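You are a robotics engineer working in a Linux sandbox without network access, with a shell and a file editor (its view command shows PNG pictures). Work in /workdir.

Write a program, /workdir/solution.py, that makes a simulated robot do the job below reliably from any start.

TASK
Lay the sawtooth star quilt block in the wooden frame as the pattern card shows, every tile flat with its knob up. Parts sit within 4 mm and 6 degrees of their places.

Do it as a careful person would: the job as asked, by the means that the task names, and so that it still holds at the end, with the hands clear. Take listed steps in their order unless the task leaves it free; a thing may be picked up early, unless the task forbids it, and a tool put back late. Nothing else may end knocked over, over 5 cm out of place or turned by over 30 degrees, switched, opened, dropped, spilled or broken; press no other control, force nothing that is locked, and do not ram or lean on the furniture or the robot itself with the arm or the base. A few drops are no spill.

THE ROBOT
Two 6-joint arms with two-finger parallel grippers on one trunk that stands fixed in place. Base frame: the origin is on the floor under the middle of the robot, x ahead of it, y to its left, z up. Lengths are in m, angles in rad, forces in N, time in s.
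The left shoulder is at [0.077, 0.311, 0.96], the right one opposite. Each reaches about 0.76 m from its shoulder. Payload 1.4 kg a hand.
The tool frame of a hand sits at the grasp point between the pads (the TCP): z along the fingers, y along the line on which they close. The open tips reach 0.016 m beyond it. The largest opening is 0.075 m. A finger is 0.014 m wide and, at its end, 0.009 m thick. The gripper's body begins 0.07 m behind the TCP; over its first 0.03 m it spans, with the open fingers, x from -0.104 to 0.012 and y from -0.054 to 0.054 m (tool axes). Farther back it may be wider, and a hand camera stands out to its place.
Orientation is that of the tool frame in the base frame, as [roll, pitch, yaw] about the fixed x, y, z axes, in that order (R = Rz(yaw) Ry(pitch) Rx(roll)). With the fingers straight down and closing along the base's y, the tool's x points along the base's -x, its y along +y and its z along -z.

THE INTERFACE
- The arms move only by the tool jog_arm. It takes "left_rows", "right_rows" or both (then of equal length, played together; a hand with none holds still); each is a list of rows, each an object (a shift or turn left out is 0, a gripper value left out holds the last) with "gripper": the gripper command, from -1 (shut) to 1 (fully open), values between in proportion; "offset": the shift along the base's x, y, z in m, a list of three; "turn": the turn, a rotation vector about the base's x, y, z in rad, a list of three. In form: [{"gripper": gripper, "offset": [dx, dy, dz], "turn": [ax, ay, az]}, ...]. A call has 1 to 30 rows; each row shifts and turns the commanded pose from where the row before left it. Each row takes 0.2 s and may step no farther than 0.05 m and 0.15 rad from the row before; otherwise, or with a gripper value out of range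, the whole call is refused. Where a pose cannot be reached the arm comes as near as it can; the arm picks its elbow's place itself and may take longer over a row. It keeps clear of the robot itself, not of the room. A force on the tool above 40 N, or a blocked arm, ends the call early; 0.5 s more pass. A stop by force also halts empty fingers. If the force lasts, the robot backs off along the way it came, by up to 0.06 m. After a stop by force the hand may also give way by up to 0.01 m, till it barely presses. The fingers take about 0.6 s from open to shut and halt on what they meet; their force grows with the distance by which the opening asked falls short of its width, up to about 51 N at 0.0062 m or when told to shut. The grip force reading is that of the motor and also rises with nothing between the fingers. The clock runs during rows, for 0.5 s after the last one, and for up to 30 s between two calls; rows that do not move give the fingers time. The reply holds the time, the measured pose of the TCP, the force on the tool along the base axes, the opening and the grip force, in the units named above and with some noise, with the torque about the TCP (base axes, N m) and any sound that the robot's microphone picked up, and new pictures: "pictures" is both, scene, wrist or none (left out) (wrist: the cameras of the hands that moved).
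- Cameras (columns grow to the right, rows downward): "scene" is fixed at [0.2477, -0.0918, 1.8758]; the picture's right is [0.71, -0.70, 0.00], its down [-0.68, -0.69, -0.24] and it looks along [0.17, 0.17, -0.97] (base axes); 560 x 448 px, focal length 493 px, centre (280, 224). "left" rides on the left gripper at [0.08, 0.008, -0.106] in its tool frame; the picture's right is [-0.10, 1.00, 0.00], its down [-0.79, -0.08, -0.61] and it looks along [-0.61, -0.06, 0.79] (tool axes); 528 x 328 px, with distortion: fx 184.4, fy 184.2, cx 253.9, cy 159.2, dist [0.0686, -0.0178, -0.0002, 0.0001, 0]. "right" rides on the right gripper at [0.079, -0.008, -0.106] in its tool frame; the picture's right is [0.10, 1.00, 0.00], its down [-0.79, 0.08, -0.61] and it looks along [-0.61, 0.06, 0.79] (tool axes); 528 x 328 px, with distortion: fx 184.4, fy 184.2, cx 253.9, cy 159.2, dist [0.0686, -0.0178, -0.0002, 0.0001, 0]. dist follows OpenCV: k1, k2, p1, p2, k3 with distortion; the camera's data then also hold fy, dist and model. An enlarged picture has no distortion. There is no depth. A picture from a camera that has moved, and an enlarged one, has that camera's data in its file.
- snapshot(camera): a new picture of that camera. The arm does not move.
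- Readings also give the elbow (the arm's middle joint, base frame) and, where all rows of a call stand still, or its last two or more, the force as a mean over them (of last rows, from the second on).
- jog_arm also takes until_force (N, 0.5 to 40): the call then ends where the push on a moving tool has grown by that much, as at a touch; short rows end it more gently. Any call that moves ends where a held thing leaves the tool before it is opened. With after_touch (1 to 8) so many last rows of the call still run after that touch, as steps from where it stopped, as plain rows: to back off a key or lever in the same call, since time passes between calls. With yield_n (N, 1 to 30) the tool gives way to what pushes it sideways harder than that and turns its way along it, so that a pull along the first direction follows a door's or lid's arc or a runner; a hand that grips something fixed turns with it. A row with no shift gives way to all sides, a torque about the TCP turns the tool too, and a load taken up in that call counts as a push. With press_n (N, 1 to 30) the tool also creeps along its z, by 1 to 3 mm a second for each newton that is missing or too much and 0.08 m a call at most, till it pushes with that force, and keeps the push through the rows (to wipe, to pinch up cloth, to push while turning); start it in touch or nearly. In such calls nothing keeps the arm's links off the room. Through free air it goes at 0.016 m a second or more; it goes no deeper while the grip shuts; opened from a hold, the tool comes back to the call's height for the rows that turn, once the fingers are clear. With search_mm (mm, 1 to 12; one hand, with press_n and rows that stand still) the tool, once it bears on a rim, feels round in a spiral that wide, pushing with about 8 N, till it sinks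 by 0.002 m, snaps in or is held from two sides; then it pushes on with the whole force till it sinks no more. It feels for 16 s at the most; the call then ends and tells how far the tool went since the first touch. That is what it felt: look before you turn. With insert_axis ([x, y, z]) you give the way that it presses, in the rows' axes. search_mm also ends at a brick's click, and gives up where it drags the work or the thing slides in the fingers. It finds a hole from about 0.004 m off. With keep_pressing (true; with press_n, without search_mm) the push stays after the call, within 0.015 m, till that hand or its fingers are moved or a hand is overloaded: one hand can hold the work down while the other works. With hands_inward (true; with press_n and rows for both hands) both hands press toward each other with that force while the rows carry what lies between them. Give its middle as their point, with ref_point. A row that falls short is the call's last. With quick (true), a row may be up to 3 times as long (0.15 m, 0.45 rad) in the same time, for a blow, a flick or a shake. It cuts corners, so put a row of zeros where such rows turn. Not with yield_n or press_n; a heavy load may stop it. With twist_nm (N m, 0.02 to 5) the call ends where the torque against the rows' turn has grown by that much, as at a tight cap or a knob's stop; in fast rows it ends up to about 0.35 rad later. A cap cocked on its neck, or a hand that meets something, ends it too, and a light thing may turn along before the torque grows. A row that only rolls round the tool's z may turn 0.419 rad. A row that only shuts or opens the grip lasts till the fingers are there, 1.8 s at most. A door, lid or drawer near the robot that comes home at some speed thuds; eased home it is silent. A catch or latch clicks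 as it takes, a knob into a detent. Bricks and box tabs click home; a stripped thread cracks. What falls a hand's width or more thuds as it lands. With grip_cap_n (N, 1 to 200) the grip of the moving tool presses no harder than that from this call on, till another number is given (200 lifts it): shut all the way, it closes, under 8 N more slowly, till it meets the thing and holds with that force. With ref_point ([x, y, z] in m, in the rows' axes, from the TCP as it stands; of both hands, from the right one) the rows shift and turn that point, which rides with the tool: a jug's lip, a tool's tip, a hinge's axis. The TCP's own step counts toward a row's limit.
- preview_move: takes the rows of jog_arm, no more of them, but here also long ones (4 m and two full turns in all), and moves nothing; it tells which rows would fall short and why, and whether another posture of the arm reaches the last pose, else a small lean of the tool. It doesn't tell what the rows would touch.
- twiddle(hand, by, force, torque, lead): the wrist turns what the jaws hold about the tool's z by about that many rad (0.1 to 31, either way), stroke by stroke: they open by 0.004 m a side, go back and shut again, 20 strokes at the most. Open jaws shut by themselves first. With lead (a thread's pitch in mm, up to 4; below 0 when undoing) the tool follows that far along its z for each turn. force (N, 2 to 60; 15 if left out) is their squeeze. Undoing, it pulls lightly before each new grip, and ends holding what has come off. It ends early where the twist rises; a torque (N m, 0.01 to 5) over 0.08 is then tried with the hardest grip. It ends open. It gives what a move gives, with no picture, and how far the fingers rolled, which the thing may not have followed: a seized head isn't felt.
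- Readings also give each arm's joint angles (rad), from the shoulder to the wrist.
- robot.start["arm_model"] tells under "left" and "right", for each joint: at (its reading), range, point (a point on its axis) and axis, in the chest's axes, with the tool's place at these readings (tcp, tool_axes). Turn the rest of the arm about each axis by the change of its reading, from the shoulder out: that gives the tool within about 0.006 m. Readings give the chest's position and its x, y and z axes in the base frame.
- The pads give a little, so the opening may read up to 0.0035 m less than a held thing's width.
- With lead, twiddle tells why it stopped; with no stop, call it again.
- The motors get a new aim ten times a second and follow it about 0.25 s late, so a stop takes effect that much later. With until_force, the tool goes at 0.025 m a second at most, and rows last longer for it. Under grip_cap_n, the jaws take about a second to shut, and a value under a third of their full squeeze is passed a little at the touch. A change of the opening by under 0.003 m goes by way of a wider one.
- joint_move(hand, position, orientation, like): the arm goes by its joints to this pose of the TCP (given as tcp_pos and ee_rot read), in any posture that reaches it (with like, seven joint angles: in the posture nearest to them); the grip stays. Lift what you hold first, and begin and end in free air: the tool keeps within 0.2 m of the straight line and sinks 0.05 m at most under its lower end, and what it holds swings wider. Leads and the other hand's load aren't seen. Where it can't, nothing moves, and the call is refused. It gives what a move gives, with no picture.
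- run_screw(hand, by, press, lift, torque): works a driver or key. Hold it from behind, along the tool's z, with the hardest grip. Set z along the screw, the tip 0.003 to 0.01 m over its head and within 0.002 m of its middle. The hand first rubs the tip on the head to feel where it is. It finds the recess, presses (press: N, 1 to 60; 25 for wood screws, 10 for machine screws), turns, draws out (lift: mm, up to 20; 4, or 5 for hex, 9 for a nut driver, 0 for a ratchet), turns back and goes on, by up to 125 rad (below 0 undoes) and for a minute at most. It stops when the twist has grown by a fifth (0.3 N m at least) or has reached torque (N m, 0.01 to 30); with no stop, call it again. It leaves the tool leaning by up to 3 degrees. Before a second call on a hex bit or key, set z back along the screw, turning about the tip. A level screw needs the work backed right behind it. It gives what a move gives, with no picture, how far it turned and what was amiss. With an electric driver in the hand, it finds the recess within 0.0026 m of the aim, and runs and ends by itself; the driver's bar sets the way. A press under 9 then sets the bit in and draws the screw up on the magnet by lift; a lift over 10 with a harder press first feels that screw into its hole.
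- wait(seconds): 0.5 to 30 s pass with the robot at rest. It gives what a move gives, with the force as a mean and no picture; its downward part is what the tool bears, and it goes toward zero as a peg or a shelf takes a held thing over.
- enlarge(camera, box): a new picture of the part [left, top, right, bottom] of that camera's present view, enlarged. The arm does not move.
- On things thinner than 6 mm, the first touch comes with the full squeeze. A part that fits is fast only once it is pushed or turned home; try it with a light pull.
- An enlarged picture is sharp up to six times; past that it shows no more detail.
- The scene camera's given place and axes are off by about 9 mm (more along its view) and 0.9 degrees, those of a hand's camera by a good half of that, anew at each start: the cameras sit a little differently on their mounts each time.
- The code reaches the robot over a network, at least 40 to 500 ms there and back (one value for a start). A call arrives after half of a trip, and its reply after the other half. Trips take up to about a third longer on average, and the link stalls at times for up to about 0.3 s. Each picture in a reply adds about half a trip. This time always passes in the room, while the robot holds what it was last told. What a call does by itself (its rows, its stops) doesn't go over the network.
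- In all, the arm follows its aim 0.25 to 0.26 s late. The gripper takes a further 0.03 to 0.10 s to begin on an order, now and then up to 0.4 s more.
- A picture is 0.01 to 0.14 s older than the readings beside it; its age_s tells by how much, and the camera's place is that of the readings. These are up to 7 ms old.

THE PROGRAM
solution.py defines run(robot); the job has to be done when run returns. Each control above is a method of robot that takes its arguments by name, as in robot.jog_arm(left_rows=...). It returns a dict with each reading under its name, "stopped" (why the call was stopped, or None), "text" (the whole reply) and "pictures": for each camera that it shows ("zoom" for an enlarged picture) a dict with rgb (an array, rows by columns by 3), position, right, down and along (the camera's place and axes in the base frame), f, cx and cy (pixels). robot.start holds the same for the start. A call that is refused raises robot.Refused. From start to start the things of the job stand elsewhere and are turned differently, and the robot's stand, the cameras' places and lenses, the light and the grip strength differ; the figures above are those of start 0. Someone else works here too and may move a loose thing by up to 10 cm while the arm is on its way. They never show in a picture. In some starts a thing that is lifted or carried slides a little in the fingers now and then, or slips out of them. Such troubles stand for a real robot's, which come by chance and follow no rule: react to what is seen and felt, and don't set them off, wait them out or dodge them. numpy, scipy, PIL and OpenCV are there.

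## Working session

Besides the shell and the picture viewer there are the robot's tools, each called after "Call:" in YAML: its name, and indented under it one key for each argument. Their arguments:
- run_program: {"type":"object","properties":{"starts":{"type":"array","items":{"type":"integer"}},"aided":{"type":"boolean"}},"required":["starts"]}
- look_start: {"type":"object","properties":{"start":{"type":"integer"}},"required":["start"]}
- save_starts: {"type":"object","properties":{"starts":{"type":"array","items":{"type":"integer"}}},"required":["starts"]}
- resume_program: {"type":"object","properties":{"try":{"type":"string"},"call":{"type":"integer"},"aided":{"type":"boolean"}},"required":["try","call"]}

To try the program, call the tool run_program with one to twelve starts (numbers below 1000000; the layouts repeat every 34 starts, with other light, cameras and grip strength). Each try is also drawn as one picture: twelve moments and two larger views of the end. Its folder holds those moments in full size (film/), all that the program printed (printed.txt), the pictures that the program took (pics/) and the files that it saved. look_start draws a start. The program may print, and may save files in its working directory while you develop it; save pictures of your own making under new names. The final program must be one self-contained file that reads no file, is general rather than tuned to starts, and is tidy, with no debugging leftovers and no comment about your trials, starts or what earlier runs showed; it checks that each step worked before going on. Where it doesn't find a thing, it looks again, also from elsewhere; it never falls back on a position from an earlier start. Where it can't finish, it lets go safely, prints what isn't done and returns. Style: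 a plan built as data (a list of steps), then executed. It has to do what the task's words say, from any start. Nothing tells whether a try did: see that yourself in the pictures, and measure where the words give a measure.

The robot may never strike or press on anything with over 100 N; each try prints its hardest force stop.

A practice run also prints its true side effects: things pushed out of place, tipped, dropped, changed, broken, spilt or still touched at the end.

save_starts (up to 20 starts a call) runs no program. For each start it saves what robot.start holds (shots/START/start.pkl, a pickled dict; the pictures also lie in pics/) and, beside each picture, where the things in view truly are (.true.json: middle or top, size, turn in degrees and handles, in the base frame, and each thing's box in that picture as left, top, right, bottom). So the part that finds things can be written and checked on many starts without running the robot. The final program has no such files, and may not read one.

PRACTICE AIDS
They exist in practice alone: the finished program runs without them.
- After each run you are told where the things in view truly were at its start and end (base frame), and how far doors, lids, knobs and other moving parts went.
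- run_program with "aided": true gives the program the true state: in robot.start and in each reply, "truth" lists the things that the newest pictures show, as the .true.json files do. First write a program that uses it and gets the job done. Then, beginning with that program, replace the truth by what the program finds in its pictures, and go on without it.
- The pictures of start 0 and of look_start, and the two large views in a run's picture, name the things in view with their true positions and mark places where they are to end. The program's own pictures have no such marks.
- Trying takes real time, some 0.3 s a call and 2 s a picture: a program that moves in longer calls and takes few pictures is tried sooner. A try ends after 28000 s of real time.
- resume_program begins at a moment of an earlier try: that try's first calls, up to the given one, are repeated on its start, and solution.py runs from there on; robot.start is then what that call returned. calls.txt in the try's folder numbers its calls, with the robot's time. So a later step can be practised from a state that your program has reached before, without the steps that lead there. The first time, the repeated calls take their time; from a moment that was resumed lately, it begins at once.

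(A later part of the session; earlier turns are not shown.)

View /workdir/v/a.png

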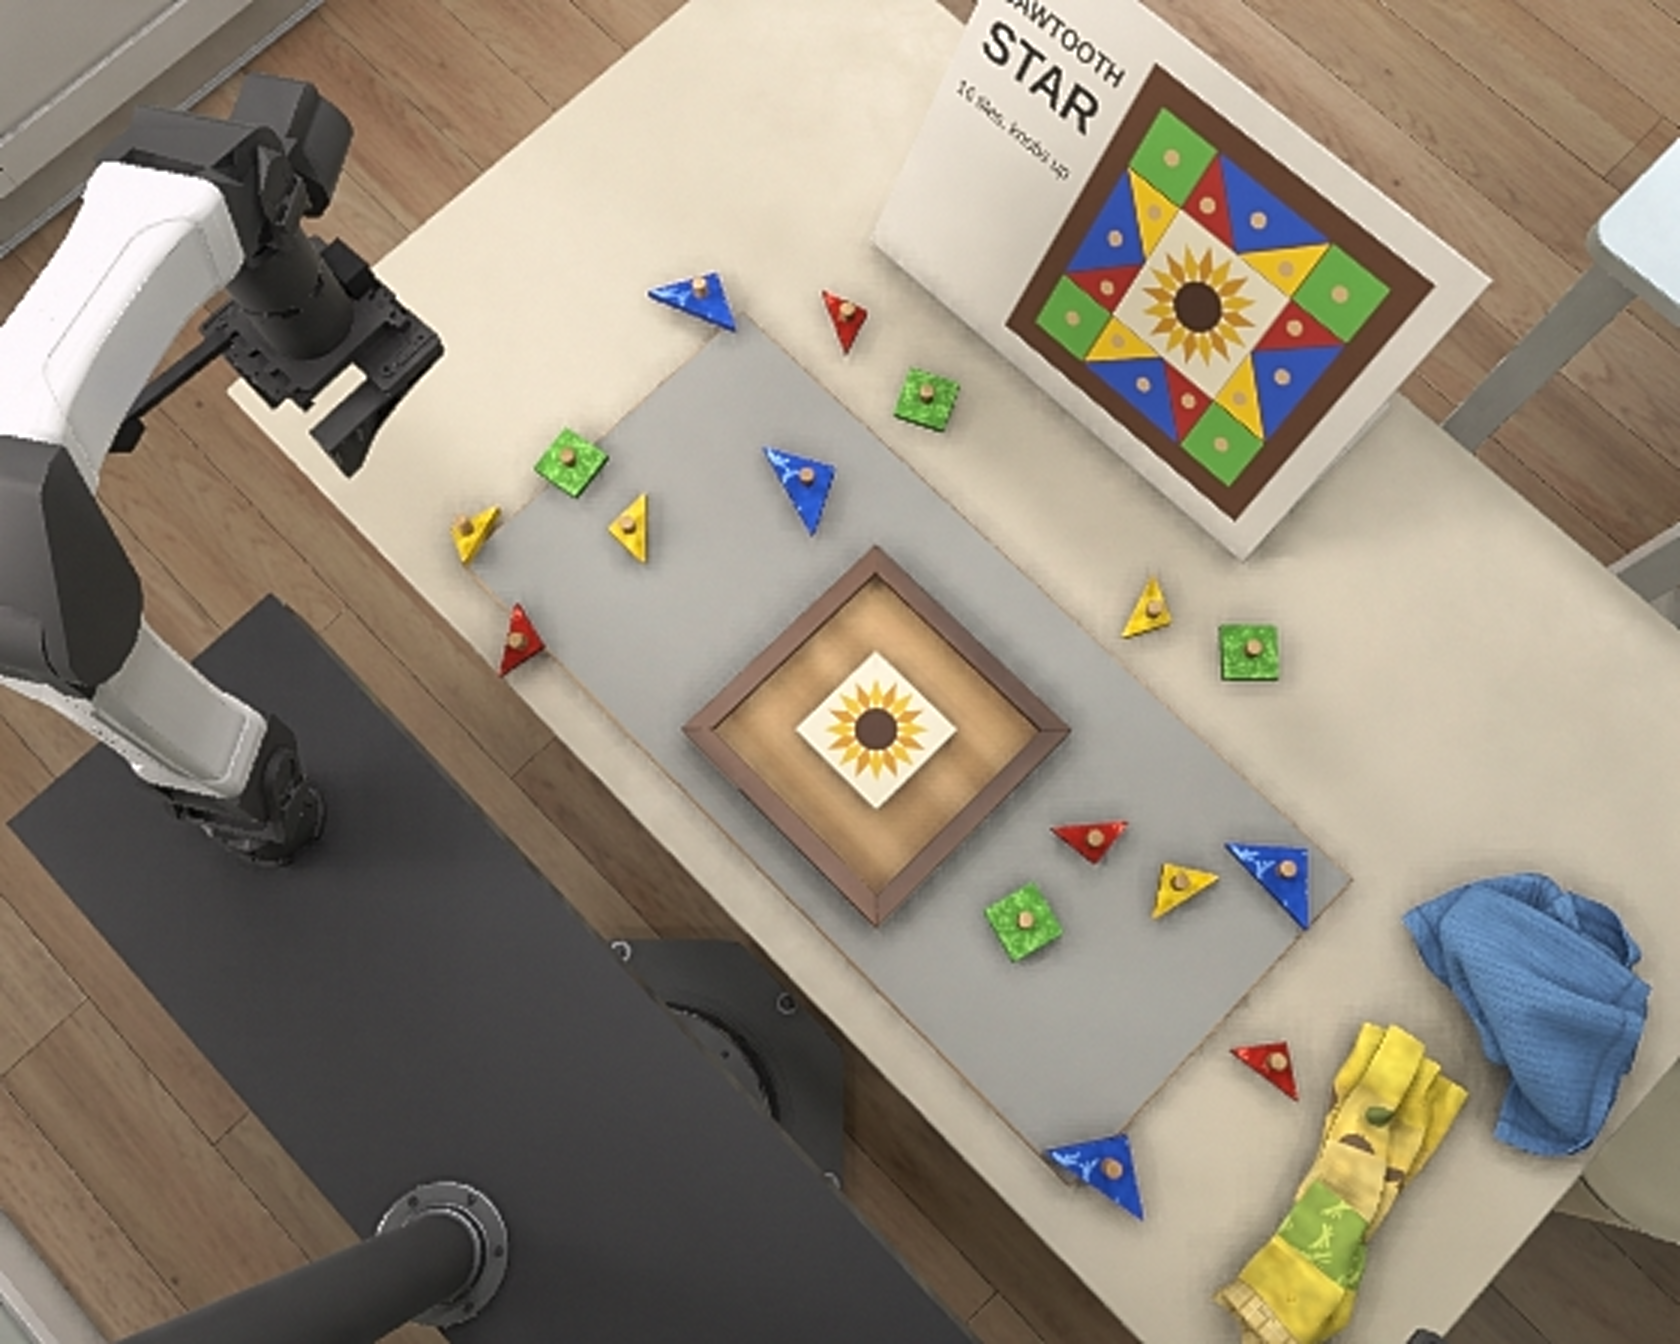

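View /workdir/v/m0.png

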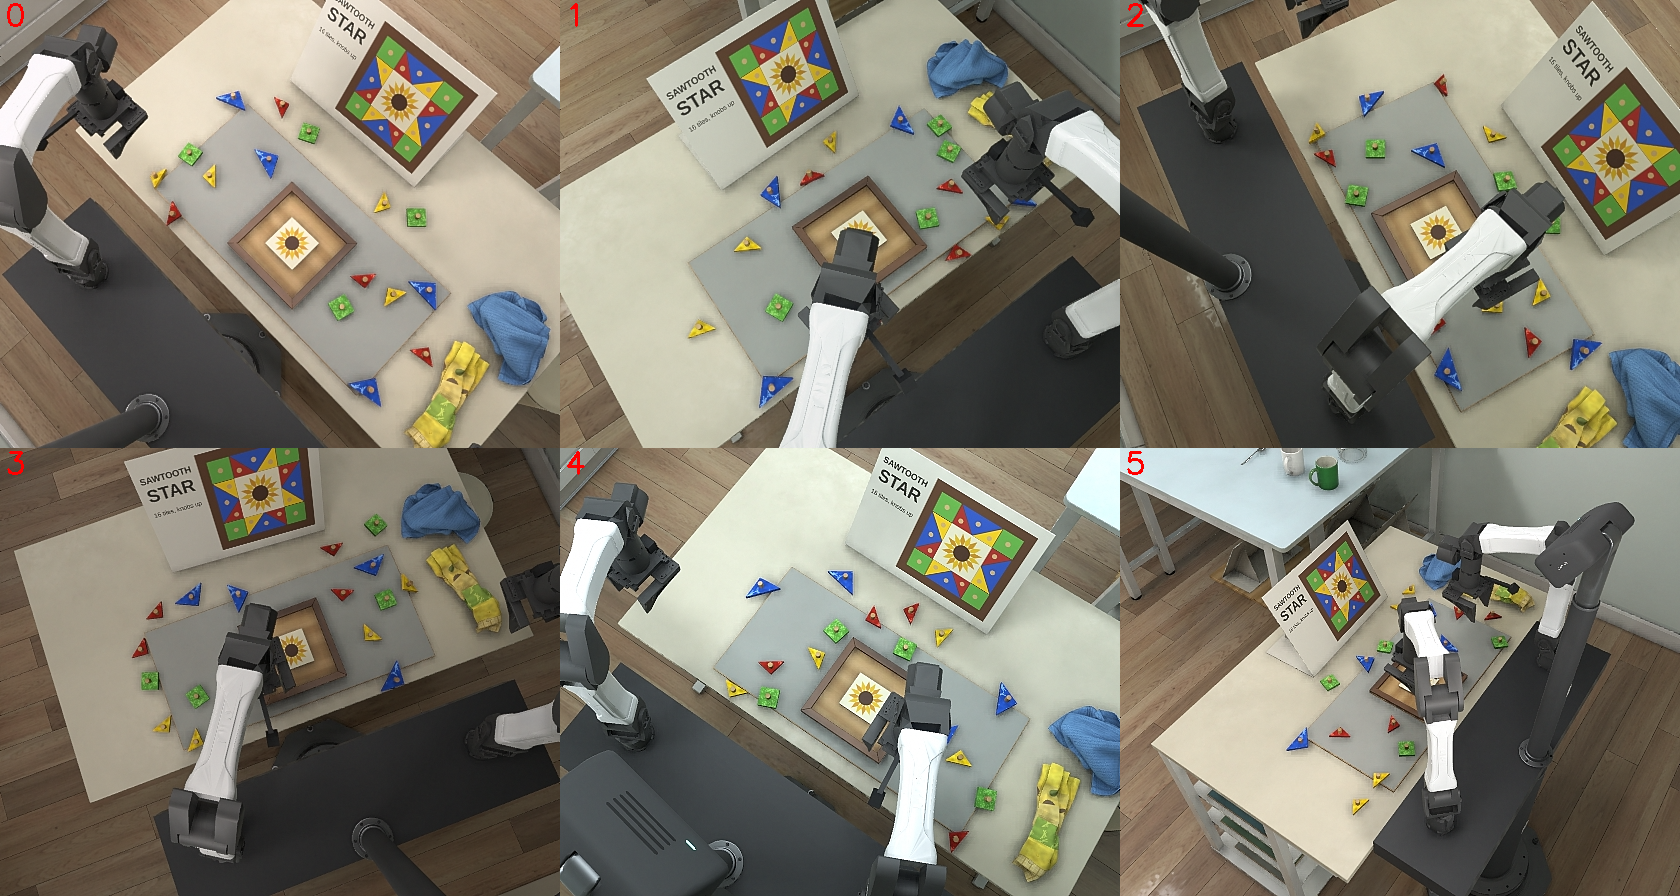

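View /workdir/v/m6.png

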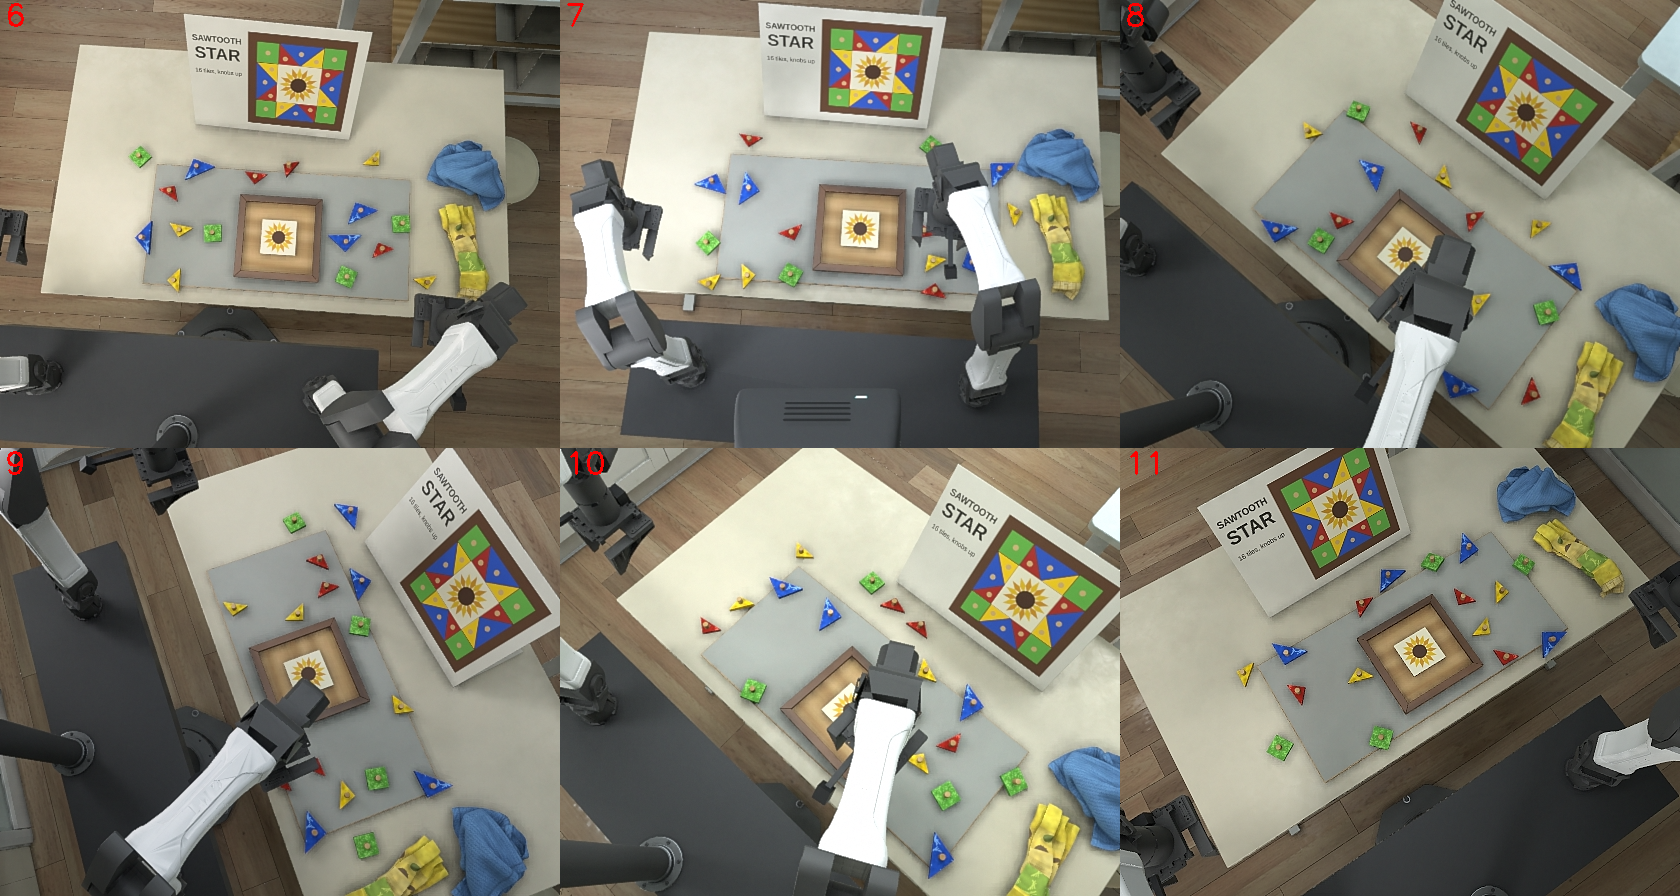

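View /workdir/v/m12.png

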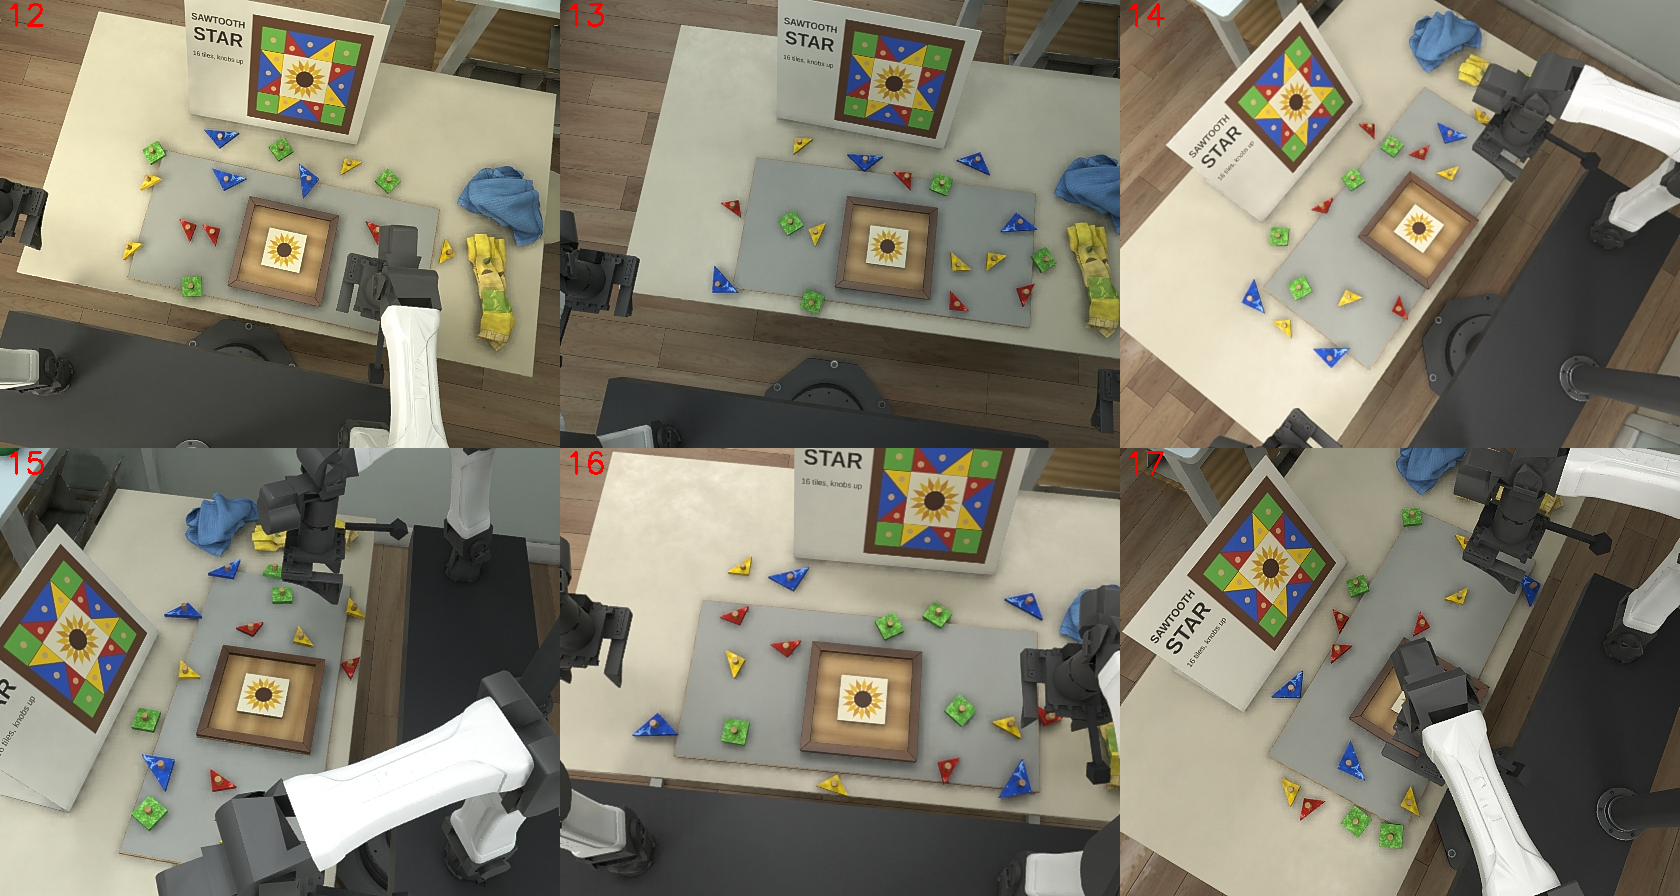

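View /workdir/v/m18.png

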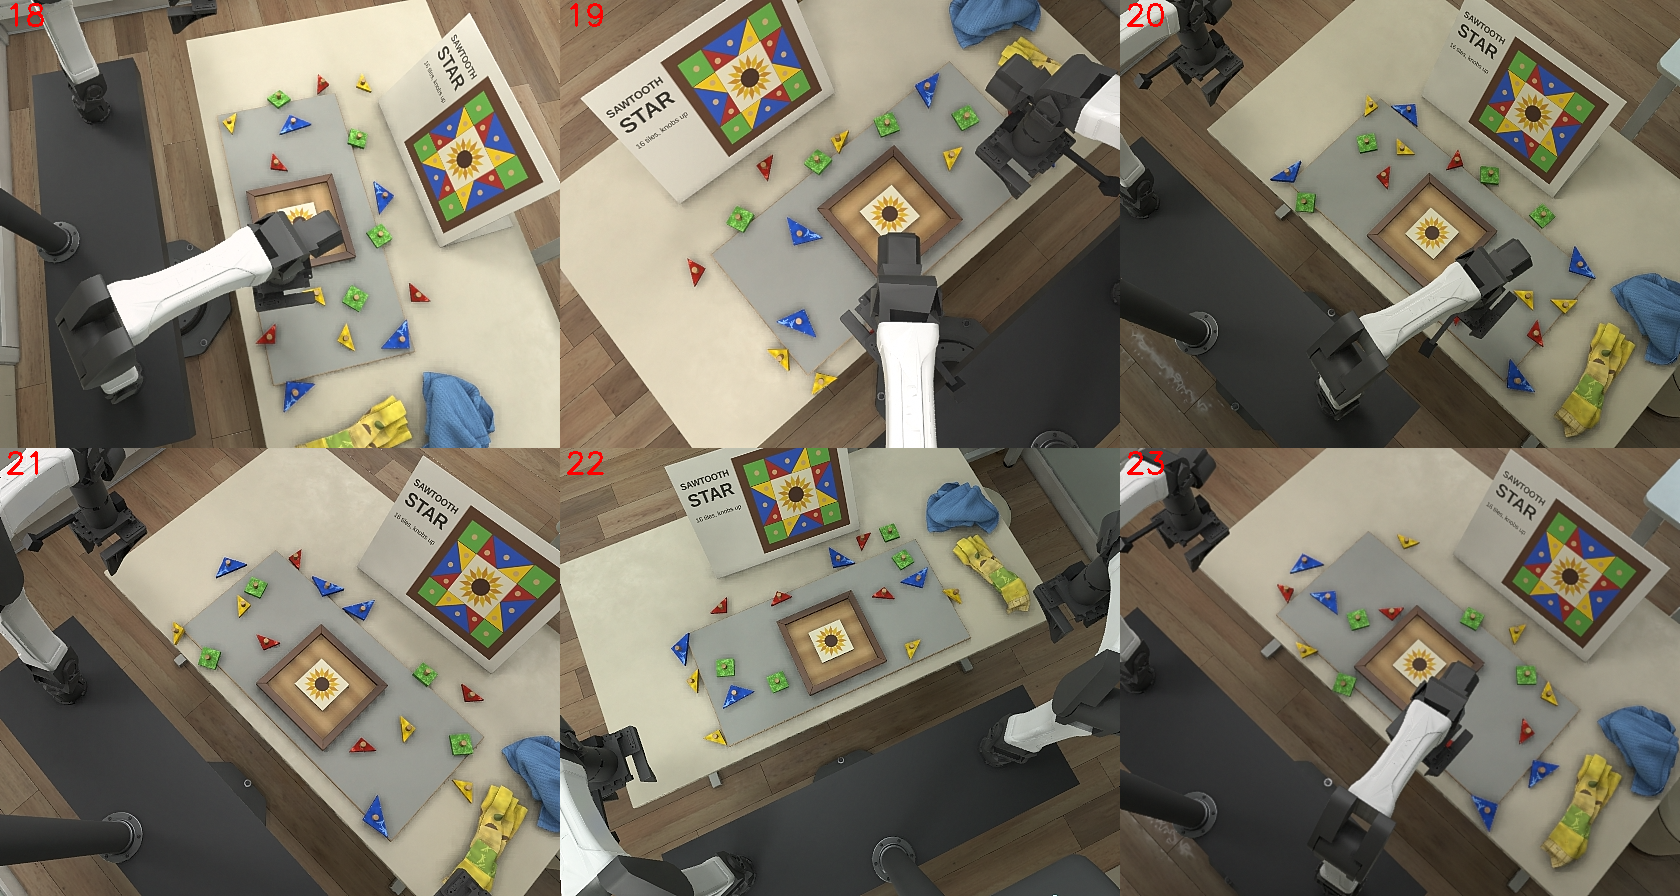

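View /workdir/v/m24.png

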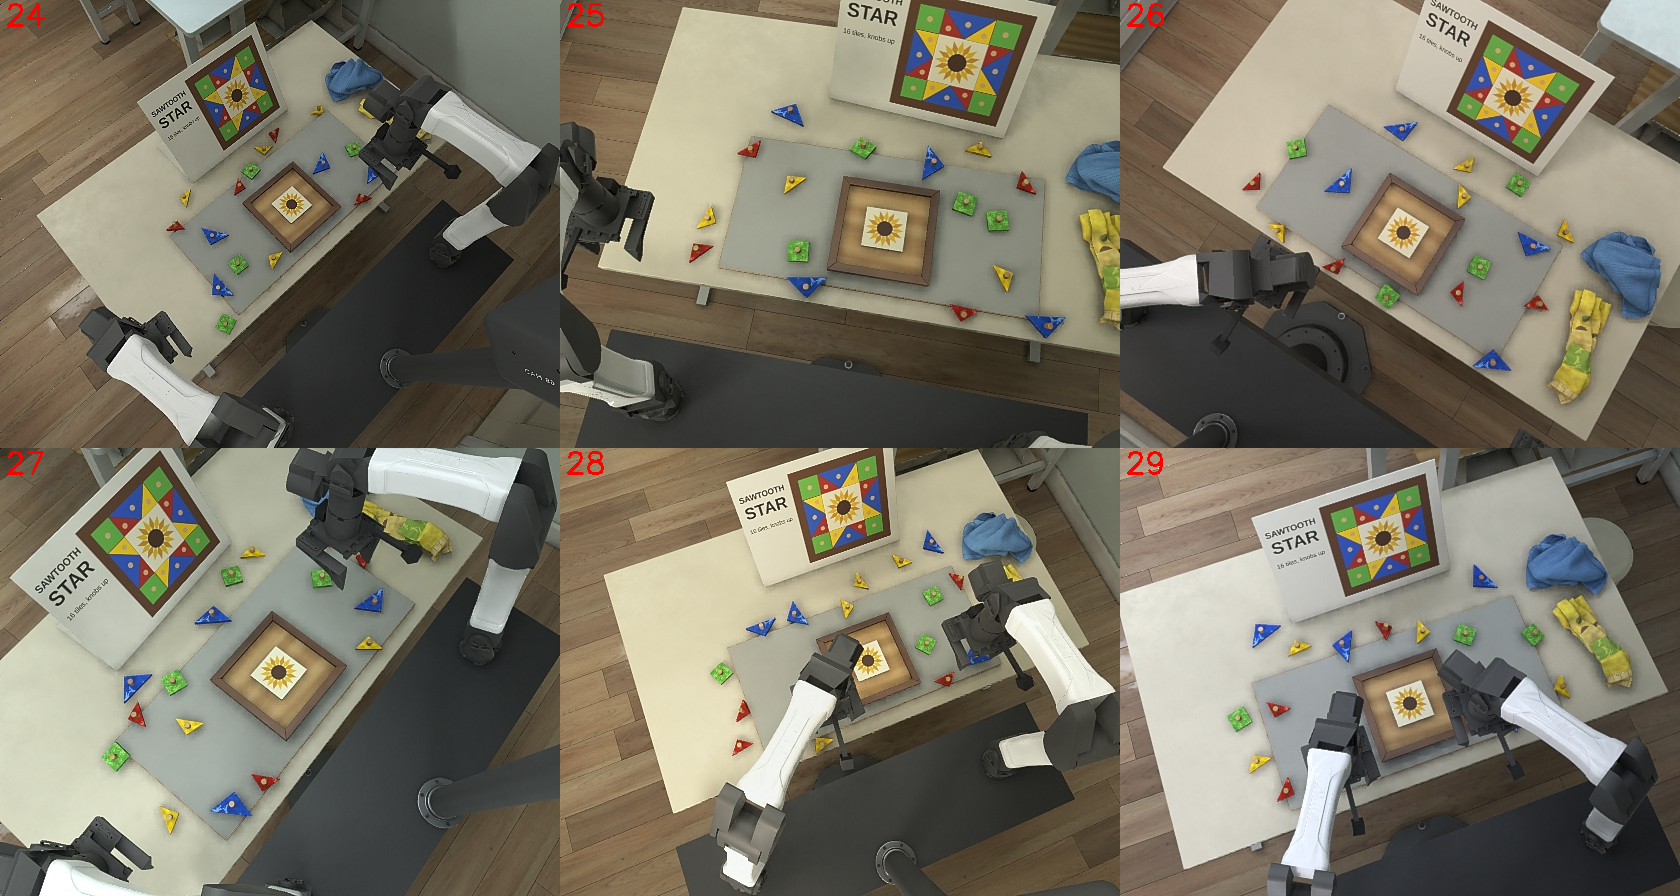

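```bash
cd /workdir; python3 -c "
import json,pickle,numpy as np
np.set_printoptions(precision=3,suppress=True,linewidth=200)
for i in range(34):
    d=pickle.load(open(f'shots/{i}/start.pkl','rb'))
    th={}
    for c in ['scene','left','right']:
        for t in json.load(open(f'shots/{i}/pics/000_{c}.true.json'))['things']:
            th[(t['name'],tuple(t['centre']))]=t
    fr=[t for t in th.values() if 'frame' in t['name']]
    ti=[t for t in th.values() if 'tile' in t['name']]
    C=np.array([t['centre'] for t in ti])
    oth=set(t['name'] for t in th.values() if 'tile' not in t['name'] and 'frame' not in t['name'])
    s=d['pictures']['scene']
    print(i,[(f['centre'],f['yaw']) for f in fr],len(ti),C.min(0),C.max(0),sorted([t['tilt'] for t in ti if t['tilt']]),oth,s['position'],s['f'],np.array(d['chest position']),np.array(d['chest axes'][0]))
"
```

```text
0 [([0.42, 0.06, 0.755], -90.0)] 15 [ 0.309 -0.327  0.752] [0.678 0.434 0.76 ] [9, 10, 25] set() [ 0.248 -0.092  1.876] 492.6 [-0.    0.    0.96] [ 1. -0.  0.]
1 [([0.47, -0.14, 0.755], -90.0)] 15 [ 0.301 -0.495  0.751] [0.702 0.253 0.76 ] [11, 12, 14, 17, 17, 22] set() [0.205 0.096 1.784] 486.1 [ 0.   -0.    0.96] [ 1. -0.  0.]
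2 [([0.37, -0.09, 0.755], -90.0)] 15 [ 0.234 -0.44   0.75 ] [0.61  0.281 0.76 ] [10, 12, 15, 20, 29] set() [ 0.152 -0.325  1.815] 502.6 [-0.   -0.    0.96] [ 1. -0.  0.]
3 [([0.42, 0.01, 0.755], -90.0)] 15 [ 0.257 -0.345  0.752] [0.662 0.38  0.76 ] [9, 10, 13, 22] set() [0.222 0.089 1.863] 442.1 [ 0.   -0.    0.96] [ 1. -0.  0.]
4 [([0.42, -0.04, 0.755], -90.0)] 15 [ 0.269 -0.387  0.752] [0.669 0.33  0.76 ] [11, 12, 13, 14] set() [ 0.084 -0.184  2.149] 615.4 [-0.   -0.    0.96] [ 1. -0.  0.]
5 [([0.37, -0.09, 0.755], -90.0)] 15 [ 0.249 -0.47   0.752] [0.634 0.335 0.76 ] [8, 10] set() [-0.224  0.904  2.228] 615.4 [-0.    0.    0.96] [ 1. -0.  0.]
6 [([0.42, -0.19, 0.755], -90.0)] 15 [ 0.294 -0.571  0.752] [0.656 0.196 0.76 ] [15, 24] set() [ 0.246 -0.199  1.896] 451.8 [-0.    0.    0.96] [ 1. -0.  0.]
7 [([0.42, -0.04, 0.755], -90.0)] 15 [ 0.27  -0.408  0.752] [0.652 0.333 0.76 ] [8, 9, 18] set() [ 0.039 -0.022  2.196] 615.4 [-0.    0.    0.96] [ 1. -0.  0.]
8 [([0.42, -0.09, 0.755], -90.0)] 15 [ 0.267 -0.468  0.752] [0.661 0.273 0.76 ] [11, 14, 15, 16] set() [ 0.269 -0.193  1.827] 485.0 [-0.   -0.    0.96] [ 1. -0.  0.]
9 [([0.47, 0.01, 0.755], -90.0)] 15 [ 0.317 -0.38   0.752] [0.73  0.398 0.76 ] [15] set() [ 0.32  -0.244  1.83 ] 480.2 [-0.   -0.    0.96] [ 1. -0.  0.]
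10 [([0.409, -0.044, 0.755], -94.0)] 15 [ 0.3   -0.392  0.752] [0.686 0.341 0.76 ] [12, 12] set() [ 0.163 -0.227  1.766] 492.5 [ 0.   -0.    0.96] [ 1. -0.  0.]
11 [([0.47, -0.19, 0.755], -90.0)] 15 [ 0.332 -0.542  0.752] [0.686 0.196 0.761] [12, 15, 18] set() [0.174 0.05  1.836] 472.6 [-0.    0.    0.96] [1. 0. 0.]
12 [([0.41, -0.091, 0.755], -91.0)] 15 [ 0.287 -0.454  0.752] [0.655 0.266 0.76 ] [9, 24, 26] set() [ 0.24  -0.11   1.836] 473.6 [-0.    0.    0.96] [ 1. -0.  0.]
13 [([0.52, -0.09, 0.755], -90.0)] 15 [ 0.372 -0.454  0.752] [0.766 0.28  0.76 ] [9, 11, 12, 15] set() [ 0.289 -0.003  1.886] 494.3 [0.   0.   0.96] [ 1. -0.  0.]
14 [([0.418, -0.091, 0.755], -2.0)] 15 [ 0.374 -0.458  0.751] [0.689 0.295 0.76 ] [9, 10, 17, 22] set() [0.31  0.168 1.813] 442.9 [-0.   -0.    0.96] [ 1. -0.  0.]
15 [([0.42, 0.01, 0.755], -90.0)] 15 [ 0.248 -0.343  0.752] [0.637 0.376 0.76 ] [9, 12, 13, 13] set() [0.297 0.6   1.672] 554.7 [-0.    0.    0.96] [ 1. -0.  0.]
16 [([0.37, -0.04, 0.755], -90.0)] 15 [ 0.196 -0.399  0.752] [0.637 0.341 0.76 ] [8, 10, 11] set() [0.076 0.001 1.819] 568.5 [-0.   -0.    0.96] [ 1. -0.  0.]
17 [([0.368, -0.043, 0.755], -95.0)] 15 [ 0.261 -0.517  0.752] [0.624 0.244 0.76 ] [9, 10, 15] set() [0.271 0.211 1.755] 491.1 [ 0.   -0.    0.96] [ 1. -0.  0.]
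18 [([0.47, -0.04, 0.755], -90.0)] 15 [ 0.337 -0.398  0.752] [0.74 0.31 0.76] [10, 13, 13] set() [ 0.349 -0.359  1.767] 452.9 [ 0.   -0.    0.96] [ 1. -0.  0.]
19 [([0.47, -0.09, 0.755], -90.0)] 15 [ 0.293 -0.459  0.739] [0.669 0.303 0.76 ] [10, 12, 15, 17, 19, 115] set() [0.341 0.138 1.807] 509.5 [0.   0.   0.96] [ 1. -0.  0.]
20 [([0.47, -0.19, 0.755], -90.0)] 15 [ 0.321 -0.548  0.752] [0.685 0.163 0.76 ] [7, 8, 13, 17] set() [ 0.11  -0.439  2.132] 615.4 [ 0.   -0.    0.96] [ 1. -0.  0.]
21 [([0.47, -0.04, 0.755], -90.0)] 15 [ 0.308 -0.419  0.75 ] [0.714 0.353 0.76 ] [8, 11, 13, 16, 31] set() [ 0.163 -0.211  1.804] 467.3 [ 0.   -0.    0.96] [ 1. -0.  0.]
22 [([0.47, -0.09, 0.755], -90.0)] 15 [ 0.356 -0.439  0.752] [0.699 0.277 0.76 ] [12, 12, 16] set() [0.148 0.042 1.827] 427.0 [ 0.   -0.    0.96] [ 1. -0.  0.]
23 [([0.52, -0.09, 0.755], -90.0)] 15 [ 0.367 -0.447  0.752] [0.754 0.303 0.76 ] [12, 14, 14, 15] set() [ 0.124 -0.365  2.107] 615.4 [ 0.   -0.    0.96] [ 1. -0.  0.]
24 [([0.47, -0.14, 0.755], -90.0)] 15 [ 0.328 -0.457  0.751] [0.711 0.24  0.76 ] [18, 22] set() [0.156 0.223 1.837] 384.8 [ 0.   -0.    0.96] [ 1. -0.  0.]
25 [([0.47, -0.04, 0.755], -90.0)] 15 [ 0.316 -0.395  0.752] [0.729 0.358 0.76 ] [13, 15, 15, 18] set() [ 0.121 -0.017  1.821] 508.1 [ 0.   -0.    0.96] [ 1. -0.  0.]
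26 [([0.52, -0.09, 0.755], -90.0)] 15 [ 0.353 -0.449  0.751] [0.774 0.247 0.761] [11, 14, 16, 18, 20] set() [ 0.363 -0.168  1.849] 459.8 [-0.    0.    0.96] [ 1. -0.  0.]
27 [([0.366, -0.04, 0.755], -91.0)] 15 [ 0.242 -0.405  0.752] [0.613 0.348 0.76 ] [10, 12, 14, 20] set() [0.139 0.231 1.793] 491.7 [ 0.   -0.    0.96] [ 1. -0.  0.]
28 [([0.42, -0.14, 0.755], -90.0)] 15 [ 0.251 -0.465  0.751] [0.683 0.248 0.76 ] [8, 15, 18] set() [0.158 0.067 1.865] 426.0 [0.   0.   0.96] [ 1. -0.  0.]
29 [([0.47, -0.04, 0.755], -90.0)] 15 [ 0.352 -0.41   0.751] [0.771 0.35  0.76 ] [10, 15, 17, 18] set() [0.171 0.098 2.174] 615.4 [-0.   -0.    0.96] [ 1. -0.  0.]
30 [([0.47, -0.09, 0.755], -90.0)] 15 [ 0.329 -0.464  0.752] [0.688 0.262 0.76 ] [9, 10, 13, 15] set() [ 0.254 -0.308  1.788] 457.6 [-0.   -0.    0.96] [ 1. -0.  0.]
31 [([0.52, -0.19, 0.755], -90.0)] 15 [ 0.359 -0.526  0.752] [0.757 0.198 0.76 ] [13] set() [ 0.355 -0.245  1.813] 404.4 [-0.    0.    0.96] [1. 0. 0.]
32 [([0.37, 0.01, 0.755], -90.0)] 15 [ 0.214 -0.351  0.751] [0.612 0.355 0.76 ] [15, 15, 15, 16, 17, 18, 19] set() [0.106 0.707 1.362] 558.1 [0.   0.   0.96] [ 1. -0.  0.]
33 [([0.42, -0.04, 0.755], -90.0)] 15 [ 0.266 -0.423  0.752] [0.635 0.305 0.76 ] [9, 10, 14, 16, 19] set() [-0.484 -1.038  1.946] 615.4 [-0.    0.    0.96] [ 1. -0.  0.]
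```

```bash
cd /workdir; python3 -c "
import json
for c in ['scene','left','right']:
  for t in json.load(open(f'shots/19/pics/000_{c}.true.json'))['things']:
    if t['tilt']>50: print(c,t)
"
cat > solution.py <<'EOF'
import numpy as np, pickle
def run(robot):
    print([m for m in dir(robot) if not m.startswith('__')])
    import os, sys, time
    print(os.getcwd(), os.cpu_count(), sys.version)
    out=[]
    t=time.time()
    r=robot.enlarge(camera='scene', box=[222,178,362,312]); out.append(r)
    print(r['text'], time.time()-t)
    print({k:(v.shape if k=='rgb' else v) for k,v in r['pictures']['zoom'].items()})
    r=robot.enlarge(camera='scene', box=[340,260,440,340]); out.append(r)
    print({k:(v.shape if k=='rgb' else v) for k,v in r['pictures']['zoom'].items()})
    r=robot.enlarge(camera='left', box=[164,70,344,250]); out.append(r)
    print({k:(v.shape if k=='rgb' else v) for k,v in r['pictures']['zoom'].items()})
    r=robot.enlarge(camera='left', box=[0,0,528,328]); out.append(r)
    print({k:(v.shape if k=='rgb' else v) for k,v in r['pictures']['zoom'].items()})
    rows=[{'offset':[0.16/10,-0.39/10,-0.08/10],'gripper':-0.6}]*10
    t=time.time()
    r=robot.jog_arm(left_rows=rows,pictures='wrist'); out.append(r)
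    print(r['text'], time.time()-t)
    r=robot.enlarge(camera='left', box=[120,20,390,240]); out.append(r)
    print({k:(v.shape if k=='rgb' else v) for k,v in r['pictures']['zoom'].items()})
    r=robot.preview_move(left_rows=[{'offset':[0.2,-0.3,-0.1]}])
    print(r)
    r=robot.wait(seconds=1)
    print(r)
    pickle.dump(out,open('out.pkl','wb'))
EOF
```

```text
scene {'name': 'small triangle tile', 'centre': [0.305, 0.073, 0.739], 'size': [0.044, 0.044, 0.024], 'yaw': -114.0, 'tilt': 115, 'foot_top_z': [0.706, 0.772]}
left {'name': 'small triangle tile', 'centre': [0.305, 0.073, 0.739], 'size': [0.044, 0.044, 0.024], 'yaw': -114.0, 'tilt': 115, 'foot_top_z': [0.706, 0.772], 'box': [238, 96, 271, 112]}
right {'name': 'small triangle tile', 'centre': [0.305, 0.073, 0.739], 'size': [0.044, 0.044, 0.024], 'yaw': -114.0, 'tilt': 115, 'foot_top_z': [0.706, 0.772], 'box': [422, 82, 459, 102]}
```

View /workdir/v/m30.png

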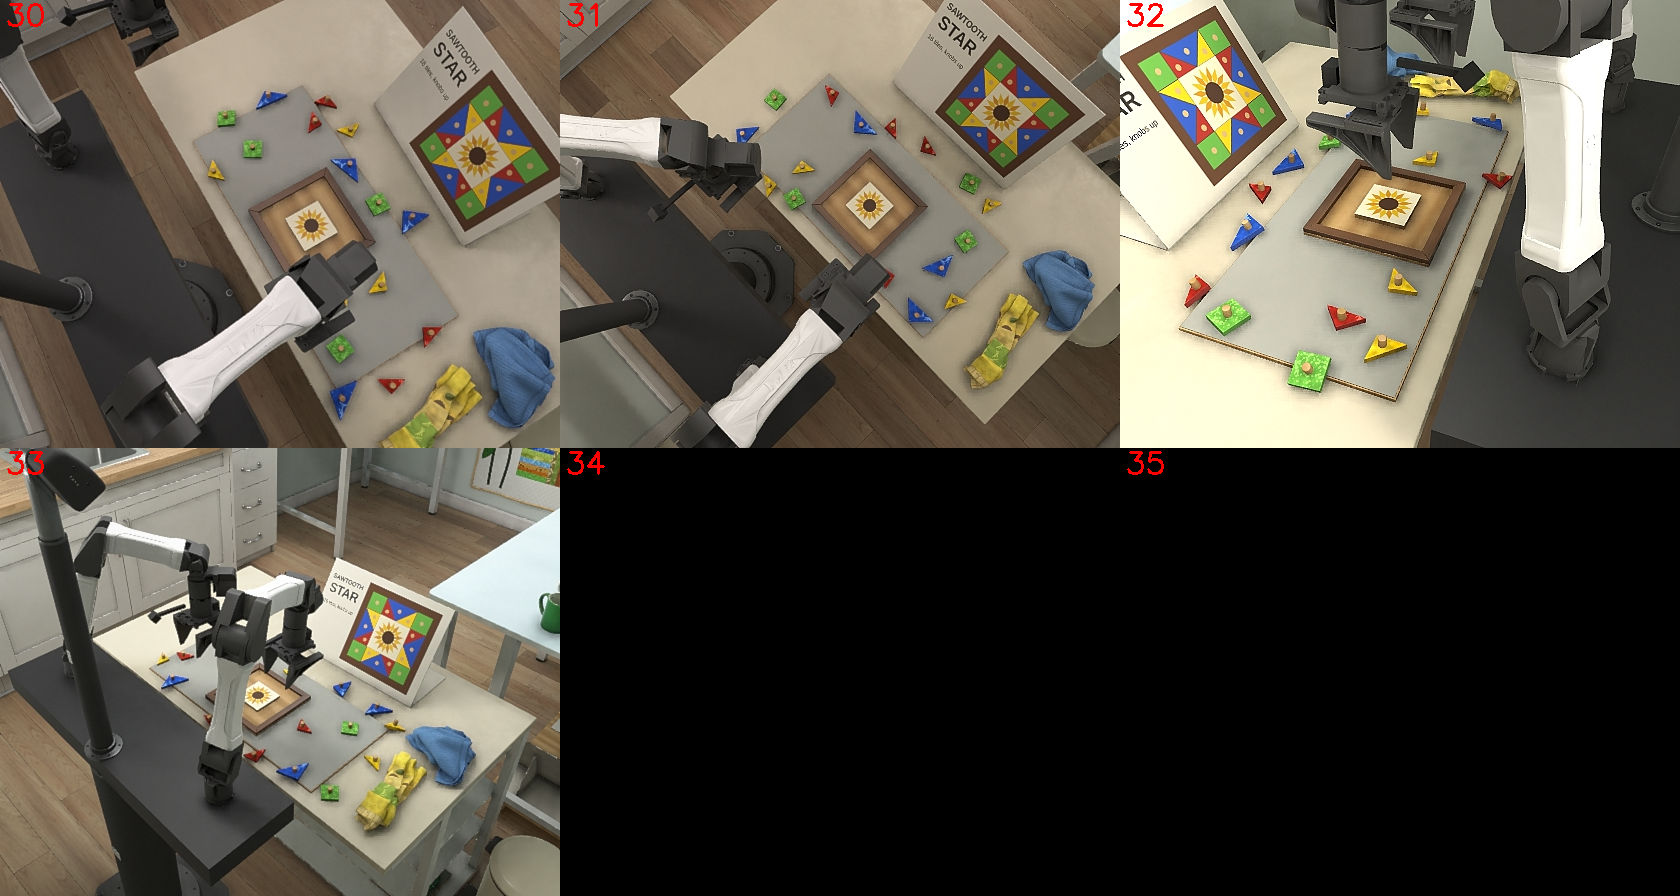

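Call:
run_program:
  starts: [0]
  aided: true

```text
start 0: the program ran to its end; ended at 5 s after 8 calls; force stops 0; side effects: none; picture: runs/003_start0/film.png
truly, at the start (base frame, m): quilt block frame middle [0.42, 0.06, 0.755], turned -90.0 degrees; square tile middle [0.402, 0.397, 0.76], turned 10.0 degrees; square tile middle [0.395, -0.123, 0.76], turned -106.0 degrees; square tile middle [0.652, 0.231, 0.752], turned 115.0 degrees; square tile middle [0.678, -0.104, 0.752], turned -46.0 degrees; large triangle tile middle [0.588, 0.434, 0.754], turned -72.0 degrees; large triangle tile middle [0.315, -0.288, 0.759], turned -79.0 degrees; large triangle tile middle [0.532, 0.246, 0.76], turned -107.0 degrees; large triangle tile middle [0.567, -0.236, 0.76], turned -93.0 degrees; small triangle tile middle [0.309, 0.403, 0.76], turned -18.0 degrees; small triangle tile middle [0.643, -0.014, 0.752], turned 152.0 degrees; small triangle tile middle [0.406, 0.311, 0.76], turned 2.0 degrees; small triangle tile middle [0.496, -0.199, 0.76], turned -58.0 degrees; small triangle tile middle [0.485, -0.108, 0.76], turned -175.0 degrees; small triangle tile middle [0.647, 0.337, 0.752], turned -71.0 degrees; small triangle tile middle [0.44, -0.327, 0.752], turned -37.0 degrees
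truly, at the end (base frame, m): quilt block frame middle [0.42, 0.06, 0.755], turned -90.0 degrees; square tile middle [0.402, 0.397, 0.76], turned 10.0 degrees; square tile middle [0.395, -0.123, 0.76], turned -106.0 degrees; square tile middle [0.652, 0.231, 0.752], turned 115.0 degrees; square tile middle [0.678, -0.104, 0.752], turned -46.0 degrees; large triangle tile middle [0.588, 0.434, 0.754], turned -72.0 degrees; large triangle tile middle [0.315, -0.288, 0.759], turned -79.0 degrees; large triangle tile middle [0.532, 0.246, 0.76], turned -107.0 degrees; large triangle tile middle [0.567, -0.236, 0.76], turned -93.0 degrees; small triangle tile middle [0.643, -0.014, 0.752], turned 152.0 degrees; small triangle tile middle [0.406, 0.311, 0.76], turned 2.0 degrees; small triangle tile middle [0.496, -0.199, 0.76], turned -58.0 degrees; small triangle tile middle [0.485, -0.108, 0.76], turned -175.0 degrees; small triangle tile middle [0.647, 0.337, 0.752], turned -71.0 degrees; small triangle tile middle [0.44, -0.327, 0.752], turned -37.0 degrees; star block board middle [0.44, 0.06, 0.744], turned -90.0 degrees
, 0.0001, 0.96], 'chest axes': [[1.0, 0.0, 0.0], [0.0, 1.0, 0.0], [0.0, 0.0, 1.0]], 'truth': [{'name': 'quilt block frame', 'centre': [0.42, 0.06, 0.755], 'size': [0.216, 0.216, 0.015], 'yaw': -90.0, 'tilt': 0, 'foot_top_z': [0.748, 0.763]}, {'name': 'square tile', 'centre': [0.402, 0.397, 0.76], 'size': [0.044, 0.044, 0.024], 'yaw': 10.0, 'tilt': 0, 'foot_top_z': [0.748, 0.772]}, {'name': 'square tile', 'centre': [0.395, -0.123, 0.76], 'size': [0.044, 0.044, 0.024], 'yaw': -106.0, 'tilt': 0, 'foot_top_z': [0.748, 0.772]}, {'name': 'square tile', 'centre': [0.652, 0.231, 0.752], 'size': [0.044, 0.044, 0.024], 'yaw': 115.0, 'tilt': 0, 'foot_top_z':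 [0.74, 0.764]}, {'name': 'square tile', 'centre': [0.678, -0.104, 0.752], 'size': [0.044, 0.044, 0.024], 'yaw': -46.0, 'tilt': 0, 'foot_top_z': [0.74, 0.764]}, {'name': 'large triangle tile', 'centre': [0.588, 0.434, 0.754], 'size': [0.088, 0.044, 0.024], 'yaw': -72.0, 'tilt': 10, 'foot_top_z': [0.734, 0.775]}, {'name': 'large triangle tile', 'centre': [0.315, -0.288, 0.759], 'size': [0.088, 0.044, 0.024], 'yaw': -79.0, 'tilt': 9, 'foot_top_z': [0.74, 0.778]}, {'name': 'large triangle tile', 'centre': [0.532, 0.246, 0.76], 'size': [0.088, 0.044, 0.024], 'yaw': -107.0, 'tilt': 0, 'foot_top_z': [0.748, 0.772]}, {'name': 'large triangle tile', 'centre': [0.567, -0.236, 0.76], 'size': [0.088, 0.044, 0.024], 'yaw': -93.0, 'tilt': 0, 'foot_top_z': [0.748, 0.772]}, {'name': 'small triangle tile', 'centre': [0.309, 0.403, 0.76], 'size': [0.044, 0.044, 0.024], 'yaw': -18.0, 'tilt': 25, 'foot_top_z': [0.74, 0.78]}, {'name': 'small triangle tile', 'centre': [0.643, -0.014, 0.752], 'size': [0.044, 0.044, 0.024], 'yaw': 152.0, 'tilt': 0, 'foot_top_z': [0.74, 0.764]}, {'name': 'small triangle tile', 'centre': [0.406, 0.311, 0.76], 'size': [0.044, 0.044, 0.024], 'yaw': 2.0, 'tilt': 0, 'foot_top_z': [0.748, 0.772]}, {'name': 'small triangle tile', 'centre': [0.496, -0.199, 0.76], 'size': [0.044, 0.044, 0.024], 'yaw': -58.0, 'tilt': 0, 'foot_top_z': [0.748, 0.772]}, {'name': 'small triangle tile', 'centre': [0.485, -0.108, 0.76], 'size': [0.044, 0.044, 0.024], 'yaw': -175.0, 'tilt': 0, 'foot_top_z': [0.748, 0.772]}, {'name': 'small triangle tile', 'centre': [0.647, 0.337, 0.752], 'size': [0.044, 0.044, 0.024], 'yaw': -71.0, 'tilt': 0, 'foot_top_z': [0.74, 0.764]}, {'name': 'small triangle tile', 'centre': [0.44, -0.327, 0.752], 'size': [0.044, 0.044, 0.024], 'yaw': -37.0, 'tilt': 0, 'foot_top_z':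 [0.74, 0.764]}], 'pictures': {}}
```

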